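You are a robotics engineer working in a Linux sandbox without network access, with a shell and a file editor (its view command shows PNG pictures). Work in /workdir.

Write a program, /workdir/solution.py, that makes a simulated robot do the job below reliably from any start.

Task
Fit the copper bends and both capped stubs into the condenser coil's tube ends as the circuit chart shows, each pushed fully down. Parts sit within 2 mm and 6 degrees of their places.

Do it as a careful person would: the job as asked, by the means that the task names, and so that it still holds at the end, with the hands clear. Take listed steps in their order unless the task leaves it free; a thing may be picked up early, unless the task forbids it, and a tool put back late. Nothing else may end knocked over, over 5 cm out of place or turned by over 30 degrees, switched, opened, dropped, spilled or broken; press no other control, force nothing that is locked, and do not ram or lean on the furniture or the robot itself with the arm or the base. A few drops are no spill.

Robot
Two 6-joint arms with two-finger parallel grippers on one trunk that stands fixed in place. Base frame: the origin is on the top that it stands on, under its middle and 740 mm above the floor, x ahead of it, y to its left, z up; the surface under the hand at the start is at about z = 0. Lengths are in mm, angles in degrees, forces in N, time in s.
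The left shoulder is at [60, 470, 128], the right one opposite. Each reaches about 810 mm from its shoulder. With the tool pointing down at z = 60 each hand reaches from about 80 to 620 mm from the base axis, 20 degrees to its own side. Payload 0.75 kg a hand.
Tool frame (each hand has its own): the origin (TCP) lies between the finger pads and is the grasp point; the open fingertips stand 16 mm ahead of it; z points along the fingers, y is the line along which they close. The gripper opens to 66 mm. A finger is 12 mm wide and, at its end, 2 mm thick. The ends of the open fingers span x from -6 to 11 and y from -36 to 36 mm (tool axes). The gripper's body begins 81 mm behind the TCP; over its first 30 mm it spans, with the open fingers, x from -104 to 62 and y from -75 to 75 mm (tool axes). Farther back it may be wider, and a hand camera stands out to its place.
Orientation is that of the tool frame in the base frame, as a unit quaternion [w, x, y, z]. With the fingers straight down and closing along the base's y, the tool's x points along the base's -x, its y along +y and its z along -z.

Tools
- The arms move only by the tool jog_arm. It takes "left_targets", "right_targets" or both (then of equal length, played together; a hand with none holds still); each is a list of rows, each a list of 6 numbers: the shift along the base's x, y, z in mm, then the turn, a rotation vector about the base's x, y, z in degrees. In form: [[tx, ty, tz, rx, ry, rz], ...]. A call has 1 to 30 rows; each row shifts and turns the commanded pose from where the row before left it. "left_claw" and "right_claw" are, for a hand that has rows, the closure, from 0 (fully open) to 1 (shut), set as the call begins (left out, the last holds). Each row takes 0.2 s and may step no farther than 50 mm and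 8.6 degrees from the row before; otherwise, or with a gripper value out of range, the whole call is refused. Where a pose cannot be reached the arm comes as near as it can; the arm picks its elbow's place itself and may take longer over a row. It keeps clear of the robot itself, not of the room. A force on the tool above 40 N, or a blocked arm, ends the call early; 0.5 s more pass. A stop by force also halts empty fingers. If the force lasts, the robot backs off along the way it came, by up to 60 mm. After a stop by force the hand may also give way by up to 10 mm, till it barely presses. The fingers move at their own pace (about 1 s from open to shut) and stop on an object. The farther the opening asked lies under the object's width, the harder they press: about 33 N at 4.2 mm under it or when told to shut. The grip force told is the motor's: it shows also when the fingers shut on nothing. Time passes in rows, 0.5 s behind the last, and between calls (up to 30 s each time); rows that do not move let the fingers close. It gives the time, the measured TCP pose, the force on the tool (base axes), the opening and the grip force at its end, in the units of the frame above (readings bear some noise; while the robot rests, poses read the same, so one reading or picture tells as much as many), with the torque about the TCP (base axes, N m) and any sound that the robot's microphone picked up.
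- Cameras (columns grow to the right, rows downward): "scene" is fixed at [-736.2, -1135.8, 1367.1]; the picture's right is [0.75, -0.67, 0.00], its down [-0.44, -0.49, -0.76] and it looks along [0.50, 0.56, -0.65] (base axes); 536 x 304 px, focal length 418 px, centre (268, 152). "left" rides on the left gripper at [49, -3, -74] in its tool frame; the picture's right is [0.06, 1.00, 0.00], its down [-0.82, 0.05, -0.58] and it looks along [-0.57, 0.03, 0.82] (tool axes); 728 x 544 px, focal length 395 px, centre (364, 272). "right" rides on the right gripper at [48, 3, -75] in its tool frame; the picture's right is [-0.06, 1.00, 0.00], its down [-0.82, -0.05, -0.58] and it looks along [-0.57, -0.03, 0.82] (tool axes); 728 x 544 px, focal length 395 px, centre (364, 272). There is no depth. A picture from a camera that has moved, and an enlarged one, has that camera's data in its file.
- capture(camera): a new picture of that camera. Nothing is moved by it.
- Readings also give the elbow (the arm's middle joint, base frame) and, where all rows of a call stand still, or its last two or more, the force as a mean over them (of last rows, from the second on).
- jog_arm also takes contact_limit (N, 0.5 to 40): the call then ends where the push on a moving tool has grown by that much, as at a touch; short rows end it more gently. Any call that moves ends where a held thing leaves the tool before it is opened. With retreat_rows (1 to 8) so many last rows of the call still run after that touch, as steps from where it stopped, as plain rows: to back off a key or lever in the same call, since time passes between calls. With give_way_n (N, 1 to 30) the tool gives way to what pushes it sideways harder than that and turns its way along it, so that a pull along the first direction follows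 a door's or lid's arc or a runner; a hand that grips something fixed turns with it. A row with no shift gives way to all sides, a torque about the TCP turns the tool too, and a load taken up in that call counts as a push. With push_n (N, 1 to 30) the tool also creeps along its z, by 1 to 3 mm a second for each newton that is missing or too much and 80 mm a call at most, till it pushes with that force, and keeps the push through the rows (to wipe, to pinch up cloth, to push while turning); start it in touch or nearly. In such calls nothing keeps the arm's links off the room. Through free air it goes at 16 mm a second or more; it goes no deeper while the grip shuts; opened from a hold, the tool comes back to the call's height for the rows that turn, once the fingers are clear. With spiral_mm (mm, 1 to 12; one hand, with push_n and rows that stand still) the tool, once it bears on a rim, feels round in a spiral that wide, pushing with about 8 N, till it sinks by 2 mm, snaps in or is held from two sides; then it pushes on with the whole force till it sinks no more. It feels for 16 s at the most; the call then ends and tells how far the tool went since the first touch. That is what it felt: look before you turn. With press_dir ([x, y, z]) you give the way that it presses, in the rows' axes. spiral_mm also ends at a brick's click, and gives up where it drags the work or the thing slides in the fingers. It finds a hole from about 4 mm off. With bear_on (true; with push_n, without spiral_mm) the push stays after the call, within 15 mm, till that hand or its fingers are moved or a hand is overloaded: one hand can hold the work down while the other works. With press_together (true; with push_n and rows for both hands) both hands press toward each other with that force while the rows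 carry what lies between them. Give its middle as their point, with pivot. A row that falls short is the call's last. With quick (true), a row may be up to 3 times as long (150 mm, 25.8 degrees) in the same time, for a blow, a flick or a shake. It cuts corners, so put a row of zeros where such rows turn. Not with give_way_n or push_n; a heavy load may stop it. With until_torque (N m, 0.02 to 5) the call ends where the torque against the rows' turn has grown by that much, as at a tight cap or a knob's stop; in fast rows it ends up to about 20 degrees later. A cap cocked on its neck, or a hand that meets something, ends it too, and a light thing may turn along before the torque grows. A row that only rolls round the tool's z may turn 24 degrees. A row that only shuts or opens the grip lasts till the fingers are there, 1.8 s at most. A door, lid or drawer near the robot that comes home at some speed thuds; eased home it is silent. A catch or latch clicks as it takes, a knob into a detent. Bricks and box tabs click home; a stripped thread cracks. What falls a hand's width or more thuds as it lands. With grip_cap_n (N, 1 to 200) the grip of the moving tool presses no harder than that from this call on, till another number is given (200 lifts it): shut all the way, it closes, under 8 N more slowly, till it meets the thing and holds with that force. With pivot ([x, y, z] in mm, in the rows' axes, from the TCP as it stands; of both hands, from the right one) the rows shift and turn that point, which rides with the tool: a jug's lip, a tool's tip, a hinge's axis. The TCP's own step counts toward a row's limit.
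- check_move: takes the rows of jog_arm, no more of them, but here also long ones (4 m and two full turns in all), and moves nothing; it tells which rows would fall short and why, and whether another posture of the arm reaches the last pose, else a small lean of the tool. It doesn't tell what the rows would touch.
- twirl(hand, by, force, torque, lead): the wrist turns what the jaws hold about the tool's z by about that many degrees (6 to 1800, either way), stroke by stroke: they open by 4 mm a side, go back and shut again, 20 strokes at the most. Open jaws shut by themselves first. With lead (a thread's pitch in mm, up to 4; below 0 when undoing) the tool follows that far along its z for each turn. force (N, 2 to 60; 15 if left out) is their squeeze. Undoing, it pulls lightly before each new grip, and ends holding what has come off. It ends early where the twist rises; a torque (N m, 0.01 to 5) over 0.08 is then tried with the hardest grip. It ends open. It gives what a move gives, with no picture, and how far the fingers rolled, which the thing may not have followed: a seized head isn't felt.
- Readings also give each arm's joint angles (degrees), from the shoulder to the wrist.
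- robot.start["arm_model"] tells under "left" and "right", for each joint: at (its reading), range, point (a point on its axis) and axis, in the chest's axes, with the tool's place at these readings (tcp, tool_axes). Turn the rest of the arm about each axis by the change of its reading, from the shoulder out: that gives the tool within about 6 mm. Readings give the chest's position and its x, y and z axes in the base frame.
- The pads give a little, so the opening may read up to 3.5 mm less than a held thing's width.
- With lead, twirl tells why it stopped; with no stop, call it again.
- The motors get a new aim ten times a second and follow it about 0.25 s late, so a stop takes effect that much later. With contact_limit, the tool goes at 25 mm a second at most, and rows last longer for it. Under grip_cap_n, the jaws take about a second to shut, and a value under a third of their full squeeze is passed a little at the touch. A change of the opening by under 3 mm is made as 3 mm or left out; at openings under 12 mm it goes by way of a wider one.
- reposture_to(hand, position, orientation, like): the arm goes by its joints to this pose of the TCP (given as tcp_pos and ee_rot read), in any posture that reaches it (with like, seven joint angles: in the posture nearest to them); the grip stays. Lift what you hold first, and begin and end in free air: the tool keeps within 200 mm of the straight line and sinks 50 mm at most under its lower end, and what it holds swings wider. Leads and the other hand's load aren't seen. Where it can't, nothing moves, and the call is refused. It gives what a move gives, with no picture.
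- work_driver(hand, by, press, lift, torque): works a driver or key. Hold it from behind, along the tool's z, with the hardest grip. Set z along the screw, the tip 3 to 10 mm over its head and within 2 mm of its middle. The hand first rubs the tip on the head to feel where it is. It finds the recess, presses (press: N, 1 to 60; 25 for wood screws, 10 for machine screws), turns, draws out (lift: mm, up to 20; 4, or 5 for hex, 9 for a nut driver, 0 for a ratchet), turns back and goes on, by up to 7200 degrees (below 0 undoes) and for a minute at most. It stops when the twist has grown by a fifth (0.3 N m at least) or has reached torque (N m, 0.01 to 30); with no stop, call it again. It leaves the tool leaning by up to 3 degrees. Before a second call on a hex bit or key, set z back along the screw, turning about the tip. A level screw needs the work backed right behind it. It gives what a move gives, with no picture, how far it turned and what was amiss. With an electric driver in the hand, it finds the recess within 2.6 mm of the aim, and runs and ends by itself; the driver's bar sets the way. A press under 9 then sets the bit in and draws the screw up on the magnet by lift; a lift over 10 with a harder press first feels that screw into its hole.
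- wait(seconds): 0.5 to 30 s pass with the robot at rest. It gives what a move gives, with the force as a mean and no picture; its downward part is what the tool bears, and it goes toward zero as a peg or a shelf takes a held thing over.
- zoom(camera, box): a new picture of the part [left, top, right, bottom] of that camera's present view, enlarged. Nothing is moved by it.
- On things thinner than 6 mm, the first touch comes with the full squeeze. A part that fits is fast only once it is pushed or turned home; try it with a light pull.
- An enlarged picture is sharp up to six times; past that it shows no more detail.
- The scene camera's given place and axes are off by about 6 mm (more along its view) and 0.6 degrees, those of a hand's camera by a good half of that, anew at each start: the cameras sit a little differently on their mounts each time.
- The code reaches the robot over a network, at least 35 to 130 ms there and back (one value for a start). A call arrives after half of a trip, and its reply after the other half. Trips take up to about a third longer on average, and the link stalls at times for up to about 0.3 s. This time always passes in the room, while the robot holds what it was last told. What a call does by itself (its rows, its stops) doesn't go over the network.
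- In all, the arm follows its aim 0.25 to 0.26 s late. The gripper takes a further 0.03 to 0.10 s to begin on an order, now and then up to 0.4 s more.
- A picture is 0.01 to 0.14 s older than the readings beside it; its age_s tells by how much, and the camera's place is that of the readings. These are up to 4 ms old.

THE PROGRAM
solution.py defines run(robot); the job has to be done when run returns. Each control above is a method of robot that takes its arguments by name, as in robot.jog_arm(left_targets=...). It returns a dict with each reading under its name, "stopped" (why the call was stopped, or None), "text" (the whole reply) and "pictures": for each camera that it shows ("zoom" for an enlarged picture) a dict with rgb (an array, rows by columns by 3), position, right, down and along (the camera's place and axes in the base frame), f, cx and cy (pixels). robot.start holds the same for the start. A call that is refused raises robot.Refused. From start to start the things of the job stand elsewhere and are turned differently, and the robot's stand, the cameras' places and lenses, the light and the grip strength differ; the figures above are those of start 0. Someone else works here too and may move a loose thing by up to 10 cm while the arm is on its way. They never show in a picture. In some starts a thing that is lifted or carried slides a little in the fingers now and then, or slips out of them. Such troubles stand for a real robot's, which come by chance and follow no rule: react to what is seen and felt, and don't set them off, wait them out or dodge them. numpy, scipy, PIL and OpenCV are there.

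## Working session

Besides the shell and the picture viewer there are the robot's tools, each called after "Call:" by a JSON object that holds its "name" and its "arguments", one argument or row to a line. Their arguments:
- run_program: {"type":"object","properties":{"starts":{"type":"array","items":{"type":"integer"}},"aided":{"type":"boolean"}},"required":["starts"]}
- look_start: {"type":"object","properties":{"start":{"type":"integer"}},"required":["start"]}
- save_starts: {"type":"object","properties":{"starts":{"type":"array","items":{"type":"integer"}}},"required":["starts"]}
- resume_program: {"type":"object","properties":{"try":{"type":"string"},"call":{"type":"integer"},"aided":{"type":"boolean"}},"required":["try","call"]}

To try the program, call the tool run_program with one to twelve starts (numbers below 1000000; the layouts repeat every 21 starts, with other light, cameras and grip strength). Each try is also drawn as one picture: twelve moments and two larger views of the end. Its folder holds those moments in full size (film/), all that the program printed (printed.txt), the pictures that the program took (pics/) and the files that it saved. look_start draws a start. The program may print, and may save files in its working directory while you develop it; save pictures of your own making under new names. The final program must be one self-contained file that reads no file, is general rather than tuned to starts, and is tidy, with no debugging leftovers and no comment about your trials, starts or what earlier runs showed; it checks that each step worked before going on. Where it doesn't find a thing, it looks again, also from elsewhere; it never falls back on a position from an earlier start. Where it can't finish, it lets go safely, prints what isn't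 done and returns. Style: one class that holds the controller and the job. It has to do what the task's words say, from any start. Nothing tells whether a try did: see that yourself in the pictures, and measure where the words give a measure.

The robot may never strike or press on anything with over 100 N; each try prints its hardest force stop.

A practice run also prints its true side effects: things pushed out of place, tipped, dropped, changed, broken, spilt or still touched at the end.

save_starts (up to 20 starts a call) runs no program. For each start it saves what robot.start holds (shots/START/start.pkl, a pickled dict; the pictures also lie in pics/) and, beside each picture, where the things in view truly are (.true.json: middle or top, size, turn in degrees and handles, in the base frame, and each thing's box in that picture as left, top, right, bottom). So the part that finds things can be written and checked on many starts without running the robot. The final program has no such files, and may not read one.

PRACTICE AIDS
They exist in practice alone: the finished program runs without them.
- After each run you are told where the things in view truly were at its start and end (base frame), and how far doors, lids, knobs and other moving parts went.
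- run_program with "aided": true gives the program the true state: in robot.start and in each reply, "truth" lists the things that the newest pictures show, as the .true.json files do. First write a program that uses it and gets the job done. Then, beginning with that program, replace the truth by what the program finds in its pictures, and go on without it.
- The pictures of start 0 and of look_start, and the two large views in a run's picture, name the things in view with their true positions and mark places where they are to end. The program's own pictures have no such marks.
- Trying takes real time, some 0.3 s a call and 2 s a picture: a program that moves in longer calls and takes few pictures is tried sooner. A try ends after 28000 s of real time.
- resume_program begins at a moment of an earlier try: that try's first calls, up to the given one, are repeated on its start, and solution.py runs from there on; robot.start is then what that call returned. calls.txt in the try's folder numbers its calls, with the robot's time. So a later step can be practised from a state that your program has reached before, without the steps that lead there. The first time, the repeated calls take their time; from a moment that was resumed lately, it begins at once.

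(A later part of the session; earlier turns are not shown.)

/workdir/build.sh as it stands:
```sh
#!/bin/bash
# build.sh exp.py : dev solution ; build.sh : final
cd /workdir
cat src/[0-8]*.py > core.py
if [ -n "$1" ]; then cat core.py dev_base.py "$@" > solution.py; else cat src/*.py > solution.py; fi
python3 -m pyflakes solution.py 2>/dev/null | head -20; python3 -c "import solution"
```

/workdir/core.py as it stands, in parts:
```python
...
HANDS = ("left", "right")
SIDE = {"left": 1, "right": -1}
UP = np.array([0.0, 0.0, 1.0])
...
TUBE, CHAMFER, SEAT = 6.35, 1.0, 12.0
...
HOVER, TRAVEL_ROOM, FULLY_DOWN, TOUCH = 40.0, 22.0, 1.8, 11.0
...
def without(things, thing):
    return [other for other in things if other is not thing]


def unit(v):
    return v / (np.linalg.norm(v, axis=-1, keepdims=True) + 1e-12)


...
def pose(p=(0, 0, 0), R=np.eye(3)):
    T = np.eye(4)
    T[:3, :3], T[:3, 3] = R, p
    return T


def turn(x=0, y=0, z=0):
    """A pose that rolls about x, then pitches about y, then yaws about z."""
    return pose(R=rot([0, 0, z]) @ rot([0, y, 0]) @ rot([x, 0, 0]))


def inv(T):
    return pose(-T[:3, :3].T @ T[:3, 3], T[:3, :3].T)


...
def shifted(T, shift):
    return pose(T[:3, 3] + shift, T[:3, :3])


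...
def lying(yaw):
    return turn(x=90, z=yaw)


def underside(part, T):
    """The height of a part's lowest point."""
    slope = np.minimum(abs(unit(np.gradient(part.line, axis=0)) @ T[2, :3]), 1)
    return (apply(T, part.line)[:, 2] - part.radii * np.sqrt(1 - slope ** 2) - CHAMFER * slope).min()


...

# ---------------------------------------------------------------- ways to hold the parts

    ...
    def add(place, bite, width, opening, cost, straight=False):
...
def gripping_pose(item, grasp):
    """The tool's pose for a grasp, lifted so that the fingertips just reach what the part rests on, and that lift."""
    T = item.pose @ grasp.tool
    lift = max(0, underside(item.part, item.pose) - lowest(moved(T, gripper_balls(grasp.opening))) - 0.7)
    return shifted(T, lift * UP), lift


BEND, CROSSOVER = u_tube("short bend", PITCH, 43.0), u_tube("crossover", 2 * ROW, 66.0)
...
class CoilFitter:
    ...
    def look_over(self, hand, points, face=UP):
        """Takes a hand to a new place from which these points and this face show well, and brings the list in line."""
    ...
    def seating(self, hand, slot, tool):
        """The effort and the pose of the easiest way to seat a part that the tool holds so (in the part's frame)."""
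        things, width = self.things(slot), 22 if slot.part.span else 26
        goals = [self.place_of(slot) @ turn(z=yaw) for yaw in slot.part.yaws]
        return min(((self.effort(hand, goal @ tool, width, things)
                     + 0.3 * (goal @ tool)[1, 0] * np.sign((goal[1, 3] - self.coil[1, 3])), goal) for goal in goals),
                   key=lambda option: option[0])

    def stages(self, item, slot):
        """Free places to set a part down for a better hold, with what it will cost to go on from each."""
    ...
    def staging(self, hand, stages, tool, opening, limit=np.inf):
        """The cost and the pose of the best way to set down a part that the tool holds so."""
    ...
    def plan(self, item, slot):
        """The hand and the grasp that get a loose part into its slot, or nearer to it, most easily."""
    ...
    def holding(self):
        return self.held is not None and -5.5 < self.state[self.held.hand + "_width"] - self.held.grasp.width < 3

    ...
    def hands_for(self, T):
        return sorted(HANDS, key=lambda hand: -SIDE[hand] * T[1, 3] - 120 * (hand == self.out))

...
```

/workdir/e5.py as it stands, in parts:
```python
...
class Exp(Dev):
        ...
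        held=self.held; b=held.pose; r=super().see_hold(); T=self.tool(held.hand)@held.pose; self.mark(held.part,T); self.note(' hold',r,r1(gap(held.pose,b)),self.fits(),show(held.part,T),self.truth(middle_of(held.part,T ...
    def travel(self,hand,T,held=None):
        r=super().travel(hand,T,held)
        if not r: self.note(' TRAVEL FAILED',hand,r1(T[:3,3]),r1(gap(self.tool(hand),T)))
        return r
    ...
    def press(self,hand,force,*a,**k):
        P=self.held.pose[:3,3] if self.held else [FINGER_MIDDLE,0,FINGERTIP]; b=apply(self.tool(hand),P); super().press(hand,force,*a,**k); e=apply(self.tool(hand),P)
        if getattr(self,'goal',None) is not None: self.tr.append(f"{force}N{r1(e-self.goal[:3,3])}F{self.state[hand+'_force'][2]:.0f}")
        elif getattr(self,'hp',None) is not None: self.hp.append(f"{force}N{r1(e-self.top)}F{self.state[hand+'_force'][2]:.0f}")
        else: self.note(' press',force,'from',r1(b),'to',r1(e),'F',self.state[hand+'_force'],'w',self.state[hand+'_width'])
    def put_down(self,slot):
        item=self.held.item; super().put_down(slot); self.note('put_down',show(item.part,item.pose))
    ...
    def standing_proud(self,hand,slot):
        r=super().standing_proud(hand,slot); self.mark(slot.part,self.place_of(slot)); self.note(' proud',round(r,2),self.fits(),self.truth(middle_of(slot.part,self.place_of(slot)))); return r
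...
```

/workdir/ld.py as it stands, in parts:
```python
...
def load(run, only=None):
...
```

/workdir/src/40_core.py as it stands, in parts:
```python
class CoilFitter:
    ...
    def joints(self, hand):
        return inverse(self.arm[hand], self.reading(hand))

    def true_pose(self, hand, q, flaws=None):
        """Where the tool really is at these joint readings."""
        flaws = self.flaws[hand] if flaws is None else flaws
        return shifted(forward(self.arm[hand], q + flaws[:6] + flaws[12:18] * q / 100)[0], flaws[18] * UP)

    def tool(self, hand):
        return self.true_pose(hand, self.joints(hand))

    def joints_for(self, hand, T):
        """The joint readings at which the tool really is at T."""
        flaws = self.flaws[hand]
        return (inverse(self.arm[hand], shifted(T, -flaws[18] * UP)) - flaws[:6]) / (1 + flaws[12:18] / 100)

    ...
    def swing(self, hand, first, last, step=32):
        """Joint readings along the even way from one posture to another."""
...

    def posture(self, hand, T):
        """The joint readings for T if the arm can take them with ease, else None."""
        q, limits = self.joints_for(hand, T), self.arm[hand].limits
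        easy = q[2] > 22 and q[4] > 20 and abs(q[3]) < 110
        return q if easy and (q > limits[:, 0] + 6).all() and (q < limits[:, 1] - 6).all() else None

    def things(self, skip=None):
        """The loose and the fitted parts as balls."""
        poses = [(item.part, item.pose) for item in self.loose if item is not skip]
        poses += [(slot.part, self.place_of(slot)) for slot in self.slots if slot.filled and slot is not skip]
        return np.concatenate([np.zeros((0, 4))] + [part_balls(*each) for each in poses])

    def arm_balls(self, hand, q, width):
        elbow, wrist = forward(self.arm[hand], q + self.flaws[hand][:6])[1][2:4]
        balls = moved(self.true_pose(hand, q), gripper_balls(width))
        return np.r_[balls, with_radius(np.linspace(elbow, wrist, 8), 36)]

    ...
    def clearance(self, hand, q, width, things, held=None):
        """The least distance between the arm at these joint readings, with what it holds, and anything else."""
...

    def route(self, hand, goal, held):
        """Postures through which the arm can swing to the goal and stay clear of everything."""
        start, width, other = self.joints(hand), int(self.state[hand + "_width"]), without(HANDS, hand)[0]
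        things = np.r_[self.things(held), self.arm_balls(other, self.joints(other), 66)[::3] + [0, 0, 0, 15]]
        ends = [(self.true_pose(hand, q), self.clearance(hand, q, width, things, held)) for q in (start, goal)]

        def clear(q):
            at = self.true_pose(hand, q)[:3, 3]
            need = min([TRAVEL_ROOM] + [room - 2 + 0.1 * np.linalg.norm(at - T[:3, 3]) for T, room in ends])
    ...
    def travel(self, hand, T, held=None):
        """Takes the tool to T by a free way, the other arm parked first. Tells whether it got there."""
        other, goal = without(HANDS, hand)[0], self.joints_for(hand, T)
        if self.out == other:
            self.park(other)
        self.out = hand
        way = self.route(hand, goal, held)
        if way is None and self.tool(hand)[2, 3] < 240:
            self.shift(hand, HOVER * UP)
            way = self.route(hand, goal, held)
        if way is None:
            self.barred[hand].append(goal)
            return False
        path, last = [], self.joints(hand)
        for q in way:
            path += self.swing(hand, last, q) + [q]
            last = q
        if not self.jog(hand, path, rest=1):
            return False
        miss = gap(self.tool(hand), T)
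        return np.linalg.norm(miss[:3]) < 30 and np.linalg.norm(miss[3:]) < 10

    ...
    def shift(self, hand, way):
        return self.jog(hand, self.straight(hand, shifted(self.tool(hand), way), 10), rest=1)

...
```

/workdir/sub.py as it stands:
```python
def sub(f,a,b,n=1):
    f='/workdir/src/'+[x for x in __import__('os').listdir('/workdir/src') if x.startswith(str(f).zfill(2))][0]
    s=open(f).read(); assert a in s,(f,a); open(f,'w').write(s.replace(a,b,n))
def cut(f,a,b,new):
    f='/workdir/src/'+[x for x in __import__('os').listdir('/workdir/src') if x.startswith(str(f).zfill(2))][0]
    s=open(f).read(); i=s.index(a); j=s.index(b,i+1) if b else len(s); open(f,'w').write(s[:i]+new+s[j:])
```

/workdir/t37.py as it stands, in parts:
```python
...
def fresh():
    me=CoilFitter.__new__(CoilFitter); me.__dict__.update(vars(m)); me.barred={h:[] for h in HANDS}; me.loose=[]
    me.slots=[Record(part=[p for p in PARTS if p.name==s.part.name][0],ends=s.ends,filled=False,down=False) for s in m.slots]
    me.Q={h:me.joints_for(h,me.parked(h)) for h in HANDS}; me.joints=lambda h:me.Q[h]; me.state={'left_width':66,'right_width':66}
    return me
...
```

```bash
cd /workdir; cat > t38.py <<'EOF'
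from t37 import *
def cases(seed,N):
    rng=np.random.default_rng(seed)
    for trial in range(N):
        me=fresh(); k=rng.integers(0,8)
        for s in me.slots[:k]: s.filled=True
        slot=me.slots[k]; behind=trial%2
        p=np.array([rng.uniform(320,420),rng.uniform(-330,330),0]) if behind else np.array([rng.uniform(-80,330),rng.uniform(-470,470),0])
        T=turn(z=rng.uniform(0,360)) if rng.random()<.75 else shifted(lying(rng.uniform(0,360)),TUBE*UP); T=shifted(T,p)
        yield trial,me,slot,T
BAD={1:[1,17,37,39,77,79,81,13,47],2:[3,51,53,55,63,15,21]}
if __name__=='__main__':
  out=[]
  for seed in BAD:
    for trial,me,slot,T in cases(seed,90):
        if trial not in BAD[seed]: continue
        item=Record(part=BEND,pose=T,failures=0,staged=False,quality=1); me.loose=[item]
        c,way=me.plan(item,slot); h=way.hand
        qin=me.joints_for(h,T@way.grasp.tool@pose(-HOVER*UP))
        G=gripping_pose(item,way.grasp)[0]; held=Record(hand=h,item=item,part=BEND,pose=inv(G)@T,grasp=way.grasp); me.loose=[]
        qout=me.joints_for(h,shifted(G,HOVER*UP))
        goal=me.seating(h,slot,inv(held.pose))[1] if way.direct else me.staging(h,me.stages(item,slot),inv(held.pose),way.grasp.opening)[1]
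        qg=me.joints_for(h,shifted(goal,HOVER*UP)@inv(held.pose))
        out.append(dict(id=(seed,trial),h=h,filled=[s.filled for s in me.slots],T=T,qin=qin,qout=qout,qg=qg,hp=held.pose,opening=way.grasp.opening,width=way.grasp.width))
        th=me.things()
        print(seed,trial,h,qout.round(),qg.round(),'up',[round(me.clearance(h,me.joints_for(h,shifted(G,z*UP)),int(way.grasp.width),th,held)) for z in (40,60,80,110,140,170,200)],'sh',[round(me.clearance(h,qout-[0,d,0,0,0,0],int(way.grasp.width),th,held)) for d in (2,4,7,10,14,18,24)],'goal',round(me.clearance(h,qg,int(way.grasp.width),th,held)))
  pickle.dump(out,open('tmp/routes.pkl','wb'))
EOF
python3 t38.py
```

```text
1 1 left [-39.  42.  67.  -2.  97. -58.] [-42.  -6. 131.  26.  39.  57.] up [3, 3, 3, 3, 3, 10, 35] sh [2, 1, -2, -6, -10, 22, 60] goal 27
1 13 right [ 48.  55.  44.  -6. 109.  -1.] [ 64.  50.  29.   9.  77. 157.] up [20, 30, 31, 31, 37, 50, 57] sh [29, 34, 35, 36, 38, 47, 85] goal 20
1 17 left [-43.  51.  58.   8. 103.  14.] [-54.   9. 125.  32.  65.  42.] up [11, 11, 11, 11, 11, 11, 19] sh [11, 10, 8, 5, -1, 0, 20] goal 17
1 37 right [41. 35. 79. -3. 67. 42.] [ 32.  12. 112.  -3.  57. -25.] up [13, 13, 13, 13, 13, 14, 22] sh [14, 14, 15, 10, 21, 25, 33] goal 11
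1 39 left [-47.  65.  32. -32. 100. -65.] [ 10.  10. 139. -66.  66. 143.] up [-5, -5, -5, -5, 9, 30, 54] sh [-3, -2, 0, 10, 32, 66, 113] goal 35
1 47 left [-37.  38.  71. -14.  84. 103.] [ -68.   33.   55.   12.  101. -160.] up [1, 1, 1, 1, 1, 7, 32] sh [0, 0, 0, 1, 6, 22, 64] goal 20
1 77 right [41. 32. 84. -3. 65. 35.] [  29.   10.  115.   -3.   56. -147.] up [15, 16, 16, 16, 16, 17, 22] sh [17, 18, 15, 13, 19, 28, 39] goal 26
1 79 left [-42.  53.  48. -25.  95. 121.] [ -85.   48.   56.   22.   88. -123.] up [17, 17, 17, 17, 25, 36, 46] sh [18, 19, 20, 23, 38, 48, 79] goal 30
1 81 right [ 19.  14. 125.  89.  40. 147.] [ -1.  -3. 145.  83.  47. 143.] up [4, 4, 4, 4, 4, 4, 17] sh [4, 5, 7, 9, 14, 20, 35] goal 35
2 3 left [-48.  55.  47. -11.  97. -28.] [ -12.   -8.  136.  -25.   40. -120.] up [5, 5, 5, 5, 18, 22, 39] sh [6, 8, 9, 11, 22, 32, 69] goal 40
2 15 left [-49.  54.  43.  -9.  96. 150.] [-62.  16.  78.  12.  87. -98.] up [29, 29, 29, 29, 35, 48, 59] sh [30, 31, 32, 34, 49, 68, 109] goal 23
2 21 left [-46.  57.  41. -30.  89.  82.] [ -87.   42.   68.   27.   76. -128.] up [22, 22, 22, 22, 29, 43, 52] sh [24, 25, 26, 31, 49, 67, 108] goal 30
2 51 right [ 43.  56.  44.  23. 105.  -1.] [ 80.  27.  94.  23.  86. -10.] up [2, 2, 2, 2, 13, 32, 54] sh [3, 5, 6, 8, 22, 43, 78] goal 35
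2 53 left [-40.  43.  69. -23.  74. -74.] [-33.   3. 126.  16.  36. 129.] up [15, 15, 15, 15, 15, 15, 22] sh [13, 12, 9, 4, -1, 2, 38] goal 33
2 55 right [ 34.  18. 100.  13.  60. -81.] [ 55.  21.  71.   5.  77. -33.] up [7, 7, 7, 7, 10, 16, 42] sh [8, 10, 13, 17, 23, 34, 66] goal 23
2 63 left [-43.  62.  46. -60.  84.  98.] [-82.  52.  66. -75.  35.  84.] up [2, 2, 2, 2, 14, 33, 61] sh [4, 5, 6, 18, 41, 75, 121] goal 29
```

```bash
cd /workdir; cat > /tmp/ed.py <<'EOF'
from sub import sub, cut
cut('40', '    def route(self', '    def travel(self', '''    def way_out(self, hand, q, room):
        """Postures that lead from this one up into the open, each the roomiest of some small steps."""
        way = [q]
        for _ in range(9):
            steps = self.dice.normal([0, -2, 0, 0, 0, 0], [1.5, 2, 3.5, 3, 4, 4], (20, 6))
            options = [q for q in way[-1] + steps if self.easy(hand, q)]
            way.append(max(options, default=way[-1],
                           key=lambda q: min(room(q), 50) + 0.3 * self.true_pose(hand, q)[2, 3]))
        return way[1:]

    def route(self, hand, goal, held):
        """Postures through which the arm can swing to the goal and stay clear of everything, or None."""
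        start, width, other = self.joints(hand), int(self.state[hand + "_width"]), without(HANDS, hand)[0]
        things = np.r_[self.things(held), self.arm_balls(other, self.joints(other), 66)[::3] + [0, 0, 0, 15]]

        def room(q):
            return self.clearance(hand, q, width, things, held)

        def clear(q):
            at = self.true_pose(hand, q)[:3, 3]
            return room(q) >= min([TRAVEL_ROOM] + [gap - 2 + 0.1 * np.linalg.norm(at - T[:3, 3]) for T, gap in ends])

        nodes, ends = [start, goal], [(self.true_pose(hand, q), room(q)) for q in (start, goal)]
        for (T, _), q in zip(ends, (start, goal)):
            inward = unit((self.arm[hand].shoulder - T[:3, 3]) * [1, 1, 0])
            nodes += [self.posture(hand, shifted(T, rise * UP + pull * inward))
                      for rise, pull in ((50, 0), (110, 0), (190, 0), (110, 70), (220, 110), (150, -80))]
            nodes += [self.posture(hand, T @ pose(-90 * UP))]
            nodes += [np.r_[heading * SIDE[hand], -5, 85, 0, 100, q[5]] for heading in (-15, -50)]
        nodes = [q for q in nodes if q is not None]
        for _ in range(4):
            way = shortest_way(nodes, lambda first, last: all(map(clear, self.swing(hand, first, last, 14))))
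            if way:
                return way
            nodes += self.way_out(hand, start, room) + self.way_out(hand, goal, room)
        return None

''')
sub('40', '[gap - 2 + 0.1 * np.linalg.norm(at - T[:3, 3]) for T, gap in ends]', '[own - 2 + 0.1 * np.linalg.norm(at - T[:3, 3]) for T, own in ends]')
cut('40', '    def posture(self', '    def things(self', '''    def easy(self, hand, q):
        """Whether the arm can take these joint readings with ease."""
        low, high = self.arm[hand].limits.T
        return q[2] > 22 and q[4] > 20 and abs(q[3]) < 110 and (q > low + 6).all() and (q < high - 6).all()

    def posture(self, hand, T):
        """The joint readings for T if they are easy ones, else None."""
        q = self.joints_for(hand, T)
        return q if self.easy(hand, q) else None

''')
sub('40', '''        if way is None and self.tool(hand)[2, 3] < 240:
            self.shift(hand, HOVER * UP)
            way = self.route(hand, goal, held)
''', '')
sub('30', '''# ---------------------------------------------------------------- ways to hold''', '''def shortest_way(postures, passable):
    """The shortest chain of these postures from the first to the second whose links are passable, or None."""
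    queue, done = [(0.0, [0])], set()
    while queue:
        length, way = heapq.heappop(queue)
        here = way[-1]
        if here in done or (here and not passable(postures[way[-2]], postures[here])):
            continue
        if here == 1:
            return [postures[k] for k in way[1:]]
        done.add(here)
        for k in set(range(len(postures))) - done:
            step = np.linalg.norm((postures[k] - postures[here]) * [2, 2, 2, 1, 1, 0.5])
            heapq.heappush(queue, (length + 8 + step, way + [k]))
    return None


# ---------------------------------------------------------------- ways to hold''')
EOF
PYTHONPATH=. python3 /tmp/ed.py; ./build.sh e5.py; awk 'length>120' src/*.py; cat > t39.py <<'EOF'
from t37 import *
for d in pickle.load(open('tmp/routes.pkl','rb')):
    me=fresh(); h=d['h']
    for s,f in zip(me.slots,d['filled']): s.filled=f
    me.loose=[Record(part=BEND,pose=d['T'])]; me.state[h+'_width']=d['opening']; t=time.time(); a=me.route(h,d['qin'],None); t1=time.time()-t
    me.loose=[]; me.Q[h]=d['qout']; me.state[h+'_width']=d['width']; t=time.time(); b=me.route(h,d['qg'],Record(part=BEND,pose=d['hp']))
    print(d['id'],a and len(a),f'{t1:.1f}s',b and len(b),f'{time.time()-t:.1f}s')
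EOF
python3 t39.py
```

```text
(1, 1) 1 0.3s 1 0.9s
(1, 13) 2 0.3s 3 2.3s
(1, 17) 1 0.2s 1 0.7s
(1, 37) 2 4.7s 3 5.4s
(1, 39) 1 0.5s 2 1.3s
(1, 47) 1 0.3s 1 0.6s
(1, 77) 2 4.0s 3 7.4s
(1, 79) 1 0.3s 1 1.0s
(1, 81) 2 5.8s 1 0.0s
(2, 3) 1 0.3s 1 1.1s
(2, 15) 1 0.4s 1 0.8s
(2, 21) 1 0.2s 1 0.8s
(2, 51) 3 0.5s 2 2.4s
(2, 53) 1 0.5s 1 1.4s
(2, 55) 2 0.4s None 3.1s
(2, 63) 1 0.4s 1 0.3s
```

```bash
cd /workdir; cat > t40.py <<'EOF'
from t37 import *
import core
for d in pickle.load(open('tmp/routes.pkl','rb')):
    if d['id'] not in [(1,1),(1,39),(2,55)]: continue
    me=fresh(); h=d['h']
    for s,f in zip(me.slots,d['filled']): s.filled=f
    held=Record(part=BEND,pose=d['hp']); th=me.things()
    print(d['id'],'in',[round(me.clearance(h,q,d['opening'],th)) for q in me.swing(h,me.Q[h],d['qin'],14)])
    print(d['id'],'out',[round(me.clearance(h,q,int(d['width']),th,held)) for q in me.swing(h,d['qout'],d['qg'],14)])
    me.Q[h]=d['qout']; me.state[h+'_width']=d['width']; print(me.route(h,d['qg'],held),d['qg'])
    print([(round(me.clearance(h,q,int(d['width']),th,held)),round(me.true_pose(h,q)[2,3])) for q in me.way_out(h,d['qout'],lambda q:me.clearance(h,q,int(d['width']),th,held))])
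EOF
python3 t40.py; grep -n "def shortest_way" -A16 core.py
```

```text
(1, 1) in [103, 98, 93, 88, 83, 78, 71, 65, 59, 52, 46, 40, 33, 28, 22, 17, 12, 8, 5, 4, 2, -4, -13, -14, -17, -19, -17, -18, -16, -16, -12, -8, -4, 1, 6, 12, 17]
(1, 1) out [5, 6, 8, 9, 10, 10, 9, 9, 8, 8, 9, 9, 9, 9, 8, 8, 7, 5, 6, 4, 5, 3, 5, 2, 5, 9, 11, 12, 14, 16, 18, 21, 23, 24, 21, 16, 13, 13, 15, 16, 15, 15, 16, 17, 20, 21, 23, 24, 25, 27]
[array([-41.79,  -5.54, 130.9 ,  26.08,  38.8 ,  56.76])] [-41.79  -5.54 130.9   26.08  38.8   56.76]
[(26, 95), (39, 138), (50, 169), (52, 231), (80, 306), (151, 396), (175, 446), (213, 523), (213, 551)]
(1, 39) in [105, 100, 96, 92, 88, 83, 79, 75, 70, 65, 60, 55, 50, 45, 40, 34, 29, 24, 18, 13, 10, 5, 4, 1, -7, -13, -11, -5, -5, 3, 12, 21, 31, 40, 45, 46, 48, 50, 45, 40, 35, 30, 24]
(1, 39) out [0, 5, 9, 13, 17, 20, 24, 21, 11, 2, -7, -14, -18, -22, -32, -43, -54, -58, -60, -67, -79, -90, -98, -98, -97, -96, -95, -93, -90, -87, -84, -80, -76, -72, -67, -61, -56, -50, -43, -36, -29, -21, -14, -5, 3, 10, 15, 22, 28, 35]
[array([-45.92,  42.85,  51.62, -31.9 , 102.79, -65.23]), array([ 10.49,  10.4 , 138.96, -65.72,  65.95, 142.71])] [ 10.49  10.4  138.96 -65.72  65.95 142.71]
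[(29, 81), (42, 153), (83, 230), (125, 289), (157, 335), (188, 374), (211, 409), (213, 459), (213, 489)]
(2, 55) in [103, 94, 84, 75, 67, 59, 52, 42, 33, 23, 14, 5, 2, -1, -2, -4, -5, -5, -5, -4, -3, -2, -1, 1]
(2, 55) out [0, 1, 4, 5, 7, 9, 8, 5, 2, -1, 5, 1, 5, 14, 23]
[array([ 36.64,   7.84,  89.08,  11.18,  64.59, -88.28]), array([ 55.26,  21.27,  71.1 ,   5.23,  77.14, -32.87])] [ 55.26  21.27  71.1    5.23  77.14 -32.87]
[(11, 152), (33, 190), (56, 246), (56, 329), (118, 406), (178, 466), (213, 535), (213, 609), (213, 669)]
610:def shortest_way(postures, passable):
611-    """The shortest chain of these postures from the first to the second whose links are passable, or None."""
612-    queue, done = [(0.0, [0])], set()
613-    while queue:
614-        length, way = heapq.heappop(queue)
615-        here = way[-1]
616-        if here in done or (here and not passable(postures[way[-2]], postures[here])):
617-            continue
618-        if here == 1:
619-            return [postures[k] for k in way[1:]]
620-        done.add(here)
621-        for k in set(range(len(postures))) - done:
622-            step = np.linalg.norm((postures[k] - postures[here]) * [2, 2, 2, 1, 1, 0.5])
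623-            heapq.heappush(queue, (length + 8 + step, way + [k]))
624-    return None
625-
626-
```

```bash
cd /workdir; grep -n "def route" -A30 core.py | head -40; grep -n "def shortest_way\|def route" core.py solution.py
```

```text
884:    def route(self, hand, goal, held):
885-        """Postures through which the arm can swing to the goal and stay clear of everything, or None."""
886-        start, width, other = self.joints(hand), int(self.state[hand + "_width"]), without(HANDS, hand)[0]
887-        things = np.r_[self.things(held), self.arm_balls(other, self.joints(other), 66)[::3] + [0, 0, 0, 15]]
888-
889-        def room(q):
890-            return self.clearance(hand, q, width, things, held)
891-
892-        def clear(q):
893-            at = self.true_pose(hand, q)[:3, 3]
894-            return room(q) >= min([TRAVEL_ROOM] + [own - 2 + 0.1 * np.linalg.norm(at - T[:3, 3]) for T, own in ends])
895-
896-        nodes, ends = [start, goal], [(self.true_pose(hand, q), room(q)) for q in (start, goal)]
897-        for (T, _), q in zip(ends, (start, goal)):
898-            inward = unit((self.arm[hand].shoulder - T[:3, 3]) * [1, 1, 0])
899-            nodes += [self.posture(hand, shifted(T, rise * UP + pull * inward))
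900-                      for rise, pull in ((50, 0), (110, 0), (190, 0), (110, 70), (220, 110), (150, -80))]
901-            nodes += [self.posture(hand, T @ pose(-90 * UP))]
902-            nodes += [np.r_[heading * SIDE[hand], -5, 85, 0, 100, q[5]] for heading in (-15, -50)]
903-        nodes = [q for q in nodes if q is not None]
904-        for _ in range(4):
905-            way = shortest_way(nodes, lambda first, last: all(map(clear, self.swing(hand, first, last, 14))))
906-            if way:
907-                return way
908-            nodes += self.way_out(hand, start, room) + self.way_out(hand, goal, room)
909-        return None
910-
911-    def travel(self, hand, T, held=None):
912-        """Takes the tool to T by a free way, the other arm parked first. Tells whether it got there."""
913-        other, goal = without(HANDS, hand)[0], self.joints_for(hand, T)
914-        if self.out == other:
core.py:610:def shortest_way(postures, passable):
core.py:884:    def route(self, hand, goal, held):
solution.py:610:def shortest_way(postures, passable):
solution.py:884:    def route(self, hand, goal, held):
```

```bash
cd /workdir; grep -n "without(HANDS\|is self.out\|hand is" src/*.py; cat > /tmp/ed.py <<'EOF'
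from sub import sub, cut
sub('00', 'SIDE = {"left": 1, "right": -1}\n', 'SIDE, OTHER = {"left": 1, "right": -1}, {"left": "right", "right": "left"}\n')
sub('40', 'without(HANDS, hand)[0]', 'OTHER[hand]', 5)
sub('50', 'option.hand is self.out', 'option.hand == self.out')
sub('80', '''        return any(self.look_over(hand, points, place[:3, 1]) and self.standing_proud(hand, slot) < np.inf
                   for hand in np.repeat(self.hands_for(place), [2, 1]).tolist())
''', '''        near, far = self.hands_for(place)
        return any(self.look_over(hand, points, place[:3, 1]) and self.standing_proud(hand, slot) < np.inf
                   for hand in (near, near, far))
''')
EOF
PYTHONPATH=. python3 /tmp/ed.py; ./build.sh e5.py; python3 t39.py
```

```text
src/40_core.py:193:        start, width, other = self.joints(hand), int(self.state[hand + "_width"]), without(HANDS, hand)[0]
src/40_core.py:220:        other, goal = without(HANDS, hand)[0], self.joints_for(hand, T)
src/50_find.py:118:            best = max(options, key=lambda option: weights[option.seen].sum() * (1 + 0.5 * (option.hand is self.out)))
src/50_find.py:173:        if hand is None or not any(other is item for other in self.loose):
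(1, 1) 2 4.0s 2 0.8s
(1, 13) 2 0.5s 3 2.6s
(1, 17) 3 0.6s 4 4.1s
(1, 37) 2 4.1s 3 3.9s
(1, 39) 2 3.2s 4 5.6s
(1, 47) 2 0.8s 2 4.5s
(1, 77) 2 3.8s 3 5.3s
(1, 79) 2 0.3s 3 4.5s
(1, 81) 2 3.9s 1 0.0s
(2, 3) 2 1.8s 3 4.0s
(2, 15) 2 0.2s 2 2.4s
(2, 21) 2 0.4s 3 3.9s
(2, 51) 3 0.4s 3 1.8s
(2, 53) 2 3.7s 3 1.4s
(2, 55) 2 0.3s 4 1.3s
(2, 63) 3 0.5s 3 2.1s
```

```bash
cd /workdir; cat > /tmp/ed.py <<'EOF'
from sub import sub, cut
sub('70', '''        for _ in range(5):
            if not self.holding():
                return
            self.press(hand, 3)
            if self.state[hand + "_force"][2] > 2 or underside(held.part, self.tool(hand) @ held.pose) < 1:
                break
        T = self.tool(hand) @ held.pose
''', '''        for _ in range(20):
            if not self.holding():
                return
            before = self.tool(hand) @ held.pose
            self.press(hand, 3)
            T = self.tool(hand) @ held.pose
            if underside(held.part, T) < 1 or before[2, 3] - T[2, 3] < 2:
                break
''')
EOF
PYTHONPATH=. python3 /tmp/ed.py; ./build.sh e5.py; awk '$1>=112 && $1<=150' runs/021_start116/log.txt | cut -c1-200; echo; awk '$1>=122 && $1<=152' runs/021_start119/log.txt | cut -c1-200; grep -h ' press 3' runs/021_*/log.txt | awk '{print $9,$13,$17}' | tr -d '],' | awk '{printf "%s>%s(F%s) ",$1,$2,$3}'
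```

```text
113 203s  home True 8N[-0.0, 0.9, 0.7]F12 20N[0.8, 0.5, 0.8]F25
117 209s inspect True short[89.5, 114.8, 27.4]y171t15 v117 n3 [(154, 0.99)] best[(154, 0.99)] TRUE[84.0, 112.0, 27.0]y-8t15
117 209s plan (2, 3) 0.9 left g0.0 w13 direct=True 1s
124 222s pick True short[89.7, 114.4, 27.6]y171t16 v120 n1 [(117, 0.99)] best[(117, 0.99)] w 10.2 [-0.4, -0.1, -2.1, 0.2, -0.1, -0.1]
127 227s  hold True [0.5, -6.0, -1.2, 10.0, 2.1, -0.1] v127 n41 [(52, 0.61)] best[(77, 0.98)] short[270.5, 80.9, 185.2]y-93t11 TRUE[267.0, 81.0, 185.0]y89t10
127 227s insert False (2, 3)
128 227s  hold True [0.0, -0.0, 0.1, 0.1, 0.1, 0.1] v128 n5 [(76, 0.98)] best[(77, 0.99)] short[270.6, 81.0, 185.1]y-93t11 TRUE[267.0, 81.0, 185.0]y89t10
131 241s  hold True [-0.5, 0.4, -0.0, -1.0, -2.7, -0.8] v131 n5 [(76, 0.99)] best[(76, 0.99)] short[35.0, 178.7, 63.6]y0t2 TRUE[30.0, 176.0, 63.0]y-179t2
135 247s  press 3 from [33.8, 177.7, 7.5] to [34.7, 172.4, 5.0] F [0.9, -2.3, 4.9] w 10.2
138 251s put_down short[34.6, 173.0, 21.7]y-0t2
142 255s inspect True short[37.2, 174.3, 21.7]y179t0 v142 n3 [(169, 1.0)] best[(170, 1.0)] TRUE[31.0, 172.0, 22.0]y-180t0
142 255s plan (2, 3) 0.9 left g0.0 w13 direct=True 1s

122 239s  home True 8N[-2.3, 1.1, -0.3]F10 20N[-2.0, 0.8, -0.4]F24
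126 248s inspect True short[-32.4, 114.9, 22.7]y155t0 v126 n3 [(135, 0.99)] best[(135, 0.99)] TRUE[-30.0, 110.0, 22.0]y156t0
126 248s plan (2, 3) 0.8 left g0.0 w13 direct=True 1s
135 266s pick True short[-32.3, 114.6, 25.2]y155t1 v129 n1 [(112, 0.99)] best[(112, 0.99)] w 11.2 [0.7, 0.0, -1.4, -0.1, 0.2, -0.4]
138 272s  hold True [9.8, 1.1, -3.3, -1.5, 15.9, 0.2] v138 n7 [(52, 0.76)] best[(81, 0.97)] short[262.3, 78.9, 185.7]y-91t14 TRUE[263.0, 76.0, 185.0]y-90t1
138 272s insert False (2, 3)
139 272s  hold True [-1.6, -0.1, 0.4, 0.3, -8.3, 0.2] v139 n5 [(86, 0.96)] best[(86, 0.96)] short[262.2, 77.5, 186.3]y-91t6 TRUE[263.0, 76.0, 185.0]y-90t1
142 286s  hold True [-2.5, -0.9, 1.4, 1.6, -6.8, 0.0] v142 n5 [(81, 0.98)] best[(81, 0.98)] short[-55.3, 164.3, 61.5]y-0t6 TRUE[-55.0, 158.0, 58.0]y1t6
144 290s  press 3 from [-58.9, 159.7, 5.4] to [-59.1, 159.6, 3.8] F [1.8, 0.2, 6.0] w 10.8
147 294s put_down short[-59.2, 159.6, 21.6]y-0t0
151 298s inspect True short[-58.4, 162.0, 22.6]y0t0 v151 n3 [(143, 0.96)] best[(143, 0.96)] TRUE[-58.0, 156.0, 22.0]y1t0
151 298s plan (2, 3) 0.8 left g0.0 w13 direct=True 1s
to>F(Fw) to>F(Fw) to>F(Fw) to>F(Fw) to>F(Fw) to>F(Fw) to>F(Fw) to>F(Fw) to>F(Fw) to>F(Fw) to>F(Fw) to>F(Fw) to>F(Fw) to>F(Fw) to>F(Fw) to>F(Fw) to>F(Fw) to>F(Fw) to>F(Fw) to>F(Fw) to>F(Fw) to>F(Fw) to>F(Fw) to>F(Fw) to>F(Fw) to>F(Fw) to>F(Fw) to>F(Fw) to>F(Fw) to>F(Fw) to>F(Fw) to>F(Fw) to>F(Fw) to>F(Fw) to>F(Fw) to>F(Fw) to>F(Fw) to>F(Fw) to>F(Fw) to>F(Fw) to>F(Fw) to>F(Fw) to>F(Fw) to>F(Fw) 
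```

```bash
cd /workdir; cat > /tmp/ed.py <<'EOF'
from sub import sub, cut
sub('80', '''                item.failures += 1
''', '''                item.failures += 1
                print(f"No {slot.part.name} was taken up; looking again.")
''')
sub('80', '''            elif self.holding():
                self.put_down(slot)
            if self.held:
''', '''            elif self.holding():
                if way.direct:
                    print(f"The {slot.part.name} didn't go in as it was held; setting it down to take it anew.")
                self.put_down(slot)
            if self.held:
                print(f"The {slot.part.name} slipped out of the fingers; looking for it.")
''')
EOF
PYTHONPATH=. python3 /tmp/ed.py; ./build.sh e5.py; awk 'length>120' src/*.py
```

```text
(no output)
```

Call:
{"name": "run_program", "arguments": {
  "starts": [113,134,155,120,121,122,123,124],
  "aided": true
}}

```text
start 113: the program ran to its end; ended at 1044 s after 610 calls; force stops 0; side effects: none; picture: runs/022_start113/film.png
truly, at the start (base frame, mm): short copper bend middle [11.0, 278.0, 22.0], turned 62.0 degrees; short copper bend middle [65.0, 136.0, 6.0], turned -99.0 degrees; short copper bend middle [163.0, 191.0, 32.0], turned -143.0 degrees; short copper bend middle [246.0, -401.0, 22.0], turned -131.0 degrees; short copper bend middle [87.0, -219.0, 27.0], turned 17.0 degrees; short copper bend middle [37.0, -131.0, 22.0], turned -19.0 degrees; short copper bend middle [157.0, -2.0, 10.0], turned 18.0 degrees; tall copper crossover middle [164.0, -258.0, 43.0], turned -90.0 degrees; blue outlet stub middle [116.0, 260.0, 42.0], turned -90.0 degrees; red inlet stub middle [116.0, -260.0, 42.0], turned -90.0 degrees; circuit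 chart middle [478.0, -455.0, 133.0], turned -106.0 degrees; leaflet middle [477.0, 476.0, 133.0], turned -73.0 degrees
truly, at the end (base frame, mm): short copper bend middle [280.0, 153.0, 147.0], turned -150.0 degrees; short copper bend middle [263.0, 86.0, 147.0], turned -90.0 degrees; short copper bend middle [297.0, 105.0, 147.0], turned 90.0 degrees; short copper bend middle [280.0, -152.0, 147.0], turned -150.0 degrees; short copper bend middle [263.0, -105.0, 147.0], turned -90.0 degrees; short copper bend middle [296.0, -85.0, 147.0], turned 90.0 degrees; short copper bend middle [280.0, -19.0, 147.0], turned -30.0 degrees; short copper bend middle [280.0, 38.0, 147.0], turned -150.0 degrees; tall copper crossover middle [280.0, -19.0, 158.0], turned -120.0 degrees; blue outlet stub middle [263.0, 181.0, 157.0], turned 160.0 degrees; red inlet stub middle [296.0, -181.0, 157.0], turned 39.0 degrees; leaflet middle [477.0, 476.0, 133.0], turned -73.0 degrees; circuit chart middle [478.0, -455.0, 133.0], turned -106.0 degrees

start 134: the program ran to its end; ended at 1129 s after 658 calls; force stops 0; side effects: none; picture: runs/022_start134/film.png
truly, at the start (base frame, mm): short copper bend middle [11.0, 278.0, 22.0], turned 62.0 degrees; short copper bend middle [65.0, 136.0, 6.0], turned -99.0 degrees; short copper bend middle [163.0, 191.0, 32.0], turned -143.0 degrees; short copper bend middle [246.0, -401.0, 22.0], turned -131.0 degrees; short copper bend middle [87.0, -219.0, 27.0], turned 17.0 degrees; short copper bend middle [37.0, -131.0, 22.0], turned -19.0 degrees; short copper bend middle [157.0, -2.0, 10.0], turned 18.0 degrees; tall copper crossover middle [164.0, -258.0, 43.0], turned -90.0 degrees; blue outlet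 stub middle [116.0, 260.0, 42.0], turned -90.0 degrees; red inlet stub middle [116.0, -260.0, 42.0], turned -90.0 degrees; circuit chart middle [478.0, -455.0, 133.0], turned -106.0 degrees; leaflet middle [477.0, 476.0, 133.0], turned -73.0 degrees
truly, at the end (base frame, mm): short copper bend middle [280.0, 153.0, 147.0], turned -150.0 degrees; short copper bend middle [264.0, 86.0, 147.0], turned 90.0 degrees; short copper bend middle [296.0, 105.0, 147.0], turned 90.0 degrees; short copper bend middle [280.0, -153.0, 147.0], turned -150.0 degrees; short copper bend middle [263.0, -105.0, 147.0], turned -90.0 degrees; short copper bend middle [296.0, -86.0, 147.0], turned 90.0 degrees; short copper bend middle [280.0, -19.0, 147.0], turned -30.0 degrees; short copper bend middle [280.0, 38.0, 147.0], turned -150.0 degrees; tall copper crossover middle [280.0, -19.0, 158.0], turned -120.0 degrees; blue outlet stub middle [263.0, 181.0, 157.0], turned 151.0 degrees; red inlet stub middle [296.0, -181.0, 157.0], turned 30.0 degrees; leaflet middle [477.0, 476.0, 133.0], turned -73.0 degrees; circuit chart middle [478.0, -455.0, 133.0], turned -106.0 degrees
The short bend slipped out of the fingers; looking for it.

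start 155: the program ran to its end; ended at 1084 s after 625 calls; force stops 0; side effects: none; picture: runs/022_start155/film.png
truly, at the start (base frame, mm): short copper bend middle [11.0, 278.0, 22.0], turned 62.0 degrees; short copper bend middle [65.0, 136.0, 6.0], turned -99.0 degrees; short copper bend middle [163.0, 191.0, 32.0], turned -143.0 degrees; short copper bend middle [246.0, -401.0, 22.0], turned -131.0 degrees; short copper bend middle [87.0, -219.0, 27.0], turned 17.0 degrees; short copper bend middle [157.0, -2.0, 10.0], turned 18.0 degrees; tall copper crossover middle [164.0, -258.0, 43.0], turned -90.0 degrees; blue outlet stub middle [116.0, 260.0, 42.0], turned -90.0 degrees; red inlet stub middle [116.0, -260.0, 42.0], turned -90.0 degrees; leaflet middle [477.0, 476.0, 133.0], turned -73.0 degrees; circuit chart middle [478.0, -455.0, 133.0], turned -106.0 degrees
truly, at the end (base frame, mm): short copper bend middle [280.0, 153.0, 147.0], turned -150.0 degrees; short copper bend middle [264.0, 85.0, 147.0], turned 90.0 degrees; short copper bend middle [296.0, 105.0, 147.0], turned 90.0 degrees; short copper bend middle [280.0, 38.0, 147.0], turned -150.0 degrees; short copper bend middle [280.0, -153.0, 147.0], turned -150.0 degrees; short copper bend middle [264.0, -105.0, 147.0], turned 90.0 degrees; short copper bend middle [297.0, -86.0, 147.0], turned -90.0 degrees; short copper bend middle [280.0, -19.0, 147.0], turned 150.0 degrees; tall copper crossover middle [280.0, -19.0, 158.0], turned -120.0 degrees; blue outlet stub middle [263.0, 181.0, 157.0], turned 150.0 degrees; red inlet stub middle [296.0, -181.0, 157.0], turned 120.0 degrees; circuit chart middle [478.0, -455.0, 133.0], turned -106.0 degrees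; leaflet middle [477.0, 476.0, 133.0], turned -73.0 degrees
The short bend didn't go in as it was held; setting it down to take it anew.

start 120: the program ran to its end; ended at 784 s after 493 calls; force stops 0; side effects: none; picture: runs/022_start120/film.png
truly, at the start (base frame, mm): short copper bend middle [35.0, -161.0, 22.0], turned 67.0 degrees; short copper bend middle [187.0, 427.0, 22.0], turned -97.0 degrees; short copper bend middle [132.0, 143.0, 32.0], turned 87.0 degrees; short copper bend middle [219.0, -7.0, 22.0], turned -44.0 degrees; short copper bend middle [211.0, 56.0, 22.0], turned 142.0 degrees; short copper bend middle [116.0, -104.0, 32.0], turned -90.0 degrees; short copper bend middle [28.0, 191.0, 22.0], turned 116.0 degrees; short copper bend middle [220.0, -125.0, 22.0], turned -143.0 degrees; tall copper crossover middle [164.0, -208.0, 43.0], turned -90.0 degrees; blue outlet stub middle [116.0, 310.0, 42.0], turned -90.0 degrees; red inlet stub middle [116.0, -210.0, 42.0], turned -90.0 degrees; circuit chart middle [473.0, -437.0, 133.0], turned -110.0 degrees
truly, at the end (base frame, mm): short copper bend middle [280.0, -102.0, 147.0], turned 30.0 degrees; short copper bend middle [280.0, 203.0, 147.0], turned 30.0 degrees; short copper bend middle [264.0, 135.0, 147.0], turned -90.0 degrees; short copper bend middle [280.0, 31.0, 147.0], turned -30.0 degrees; short copper bend middle [280.0, 88.0, 147.0], turned -150.0 degrees; short copper bend middle [297.0, -36.0, 147.0], turned -90.0 degrees; short copper bend middle [296.0, 155.0, 147.0], turned -90.0 degrees; short copper bend middle [264.0, -55.0, 147.0], turned -90.0 degrees; tall copper crossover middle [280.0, 31.0, 158.0], turned -120.0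 degrees; blue outlet stub middle [263.0, 231.0, 157.0], turned 104.0 degrees; red inlet stub middle [296.0, -131.0, 157.0], turned 118.0 degrees; circuit chart middle [473.0, -437.0, 133.0], turned -110.0 degrees; leaflet middle [480.0, 516.0, 133.0], turned -73.0 degrees

start 121: the program ran to its end; ended at 875 s after 511 calls; force stops 0; side effects: none; picture: runs/022_start121/film.png
truly, at the start (base frame, mm): short copper bend middle [129.0, -236.0, 32.0], turned -108.0 degrees; short copper bend middle [118.0, -160.0, 32.0], turned -139.0 degrees; short copper bend middle [-34.0, 102.0, 22.0], turned 55.0 degrees; short copper bend middle [28.0, 154.0, 22.0], turned 73.0 degrees; short copper bend middle [198.0, -421.0, 22.0], turned 70.0 degrees; short copper bend middle [183.0, -64.0, 6.0], turned 158.0 degrees; short copper bend middle [1.0, -242.0, 22.0], turned 32.0 degrees; tall copper crossover middle [164.0, -308.0, 43.0], turned -90.0 degrees; blue outlet stub middle [116.0, 210.0, 42.0], turned -90.0 degrees; red inlet stub middle [116.0, -310.0, 42.0], turned -90.0 degrees; leaflet middle [476.0, 416.0, 133.0], turned -71.0 degrees; circuit chart middle [478.0, -505.0, 133.0], turned -106.0 degrees
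truly, at the end (base frame, mm): short copper bend middle [297.0, -135.0, 147.0], turned 90.0 degrees; short copper bend middle [280.0, -69.0, 147.0], turned 150.0 degrees; short copper bend middle [264.0, 35.0, 147.0], turned -90.0 degrees; short copper bend middle [297.0, 55.0, 147.0], turned 90.0 degrees; short copper bend middle [280.0, 103.0, 147.0], turned -150.0 degrees; short copper bend middle [280.0, -203.0, 147.0], turned -150.0 degrees; short copper bend middle [280.0, -12.0, 147.0], turned 30.0 degrees; short copper bend middle [263.0, -155.0, 147.0], turned 90.0 degrees; tall copper crossover middle [280.0, -69.0, 158.0], turned -120.0 degrees; blue outlet stub middle [263.0, 131.0, 157.0], turned 150.0 degrees; red inlet stub middle [296.0, -231.0, 157.0], turned 0.0 degrees; leaflet middle [476.0, 416.0, 133.0], turned -71.0 degrees; circuit chart middle [478.0, -505.0, 133.0], turned -106.0 degrees

start 122: the program ran to its end; ended at 881 s after 532 calls; force stops 0; side effects: none; picture: runs/022_start122/film.png
truly, at the start (base frame, mm): short copper bend middle [216.0, 222.0, 22.0], turned -27.0 degrees; short copper bend middle [212.0, 122.0, 22.0], turned -99.0 degrees; short copper bend middle [62.0, 180.0, 22.0], turned 115.0 degrees; short copper bend middle [22.0, 330.0, 22.0], turned 70.0 degrees; short copper bend middle [74.0, -287.0, 22.0], turned -95.0 degrees; short copper bend middle [163.0, 99.0, 32.0], turned -70.0 degrees; short copper bend middle [211.0, 302.0, 6.0], turned 88.0 degrees; short copper bend middle [176.0, -291.0, 22.0], turned -117.0 degrees; tall copper crossover middle [164.0, -208.0, 43.0], turned -90.0 degrees; blue outlet stub middle [116.0, 310.0, 42.0], turned -90.0 degrees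; red inlet stub middle [116.0, -210.0, 42.0], turned -90.0 degrees; circuit chart middle [478.0, -405.0, 133.0], turned -106.0 degrees
truly, at the end (base frame, mm): short copper bend middle [263.0, 136.0, 147.0], turned 90.0 degrees; short copper bend middle [280.0, 31.0, 147.0], turned 150.0 degrees; short copper bend middle [280.0, 88.0, 147.0], turned -150.0 degrees; short copper bend middle [280.0, 203.0, 147.0], turned -150.0 degrees; short copper bend middle [264.0, -55.0, 147.0], turned -90.0 degrees; short copper bend middle [296.0, -35.0, 147.0], turned -90.0 degrees; short copper bend middle [296.0, 155.0, 147.0], turned 90.0 degrees; short copper bend middle [280.0, -103.0, 147.0], turned -150.0 degrees; tall copper crossover middle [280.0, 31.0, 158.0], turned -120.0 degrees; blue outlet stub middle [263.0, 231.0, 157.0], turned -70.0 degrees; red inlet stub middle [296.0, -131.0, 157.0], turned 164.0 degrees; circuit chart middle [478.0, -405.0, 133.0], turned -106.0 degrees; leaflet middle [472.0, 540.0, 133.0], turned -70.0 degrees
No short bend was taken up; looking again.

start 123: the program ran to its end; ended at 963 s after 558 calls; force stops 0; side effects: none; picture: runs/022_start123/film.png
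truly, at the start (base frame, mm): short copper bend middle [44.0, 331.0, 22.0], turned -61.0 degrees; short copper bend middle [159.0, 299.0, 32.0], turned 105.0 degrees; short copper bend middle [217.0, 117.0, 6.0], turned 113.0 degrees; short copper bend middle [228.0, -33.0, 22.0], turned -96.0 degrees; short copper bend middle [71.0, 205.0, 27.0], turned -4.0 degrees; short copper bend middle [132.0, -135.0, 32.0], turned -91.0 degrees; short copper bend middle [244.0, -286.0, 22.0], turned 68.0 degrees; short copper bend middle [92.0, 47.0, 22.0], turned 140.0 degrees; tall copper crossover middle [164.0, -208.0, 43.0], turned -90.0 degrees; blue outlet stub middle [116.0, 310.0, 42.0], turned -90.0 degrees; red inlet stub middle [116.0, -210.0, 42.0], turned -90.0 degrees; circuit chart middle [474.0, -452.0, 133.0], turned -106.0 degrees; leaflet middle [478.0, 505.0, 133.0], turned -74.0 degrees
truly, at the end (base frame, mm): short copper bend middle [280.0, 203.0, 147.0], turned -150.0 degrees; short copper bend middle [296.0, 155.0, 147.0], turned 90.0 degrees; short copper bend middle [280.0, 88.0, 147.0], turned 30.0 degrees; short copper bend middle [297.0, -36.0, 147.0], turned 90.0 degrees; short copper bend middle [263.0, 136.0, 147.0], turned 90.0 degrees; short copper bend middle [264.0, -55.0, 147.0], turned -91.0 degrees; short copper bend middle [280.0, -103.0, 147.0], turned 30.0 degrees; short copper bend middle [280.0, 31.0, 147.0], turned -30.0 degrees; tall copper crossover middle [280.0, 31.0, 158.0], turned -120.0 degrees; blue outlet stub middle [263.0, 231.0, 157.0], turned 59.0 degrees; red inlet stub middle [297.0, -131.0, 157.0], turned 29.0 degrees; circuit chart middle [474.0, -452.0, 133.0], turned -106.0 degrees; leaflet middle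 [478.0, 505.0, 133.0], turned -74.0 degrees

start 124: the program ran to its end; ended at 789 s after 484 calls; force stops 0; side effects: none; picture: runs/022_start124/film.png
truly, at the start (base frame, mm): short copper bend middle [32.0, 234.0, 22.0], turned 92.0 degrees; short copper bend middle [182.0, 409.0, 22.0], turned 6.0 degrees; short copper bend middle [145.0, -7.0, 32.0], turned -46.0 degrees; short copper bend middle [210.0, 68.0, 22.0], turned 101.0 degrees; short copper bend middle [60.0, -230.0, 22.0], turned 43.0 degrees; short copper bend middle [136.0, 101.0, 32.0], turned 83.0 degrees; short copper bend middle [161.0, -333.0, 22.0], turned 155.0 degrees; short copper bend middle [190.0, -119.0, 27.0], turned -42.0 degrees; tall copper crossover middle [164.0, -208.0, 43.0], turned -90.0 degrees; blue outlet stub middle [116.0, 310.0, 42.0], turned -90.0 degrees; red inlet stub middle [116.0, -210.0, 42.0], turned -90.0 degrees; leaflet middle [478.0, 505.0, 133.0], turned -74.0 degrees; circuit chart middle [478.0, -405.0, 133.0], turned -106.0 degrees
truly, at the end (base frame, mm): short copper bend middle [296.0, 155.0, 147.0], turned -90.0 degrees; short copper bend middle [280.0, 203.0, 147.0], turned -150.0 degrees; short copper bend middle [280.0, 31.0, 147.0], turned -30.0 degrees; short copper bend middle [280.0, 88.0, 147.0], turned 30.0 degrees; short copper bend middle [264.0, -55.0, 147.0], turned 90.0 degrees; short copper bend middle [263.0, 136.0, 147.0], turned -90.0 degrees; short copper bend middle [280.0, -102.0, 147.0], turned 30.0 degrees; short copper bend middle [297.0, -36.0, 147.0], turned 90.0 degrees; tall copper crossover middle [280.0, 31.0, 158.0], turned -120.0 degrees; blue outlet stub middle [263.0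, 231.0, 157.0], turned 62.0 degrees; red inlet stub middle [297.0, -131.0, 157.0], turned 30.0 degrees; circuit chart middle [478.0, -405.0, 133.0], turned -106.0 degrees; leaflet middle [478.0, 505.0, 133.0], turned -74.0 degrees
```

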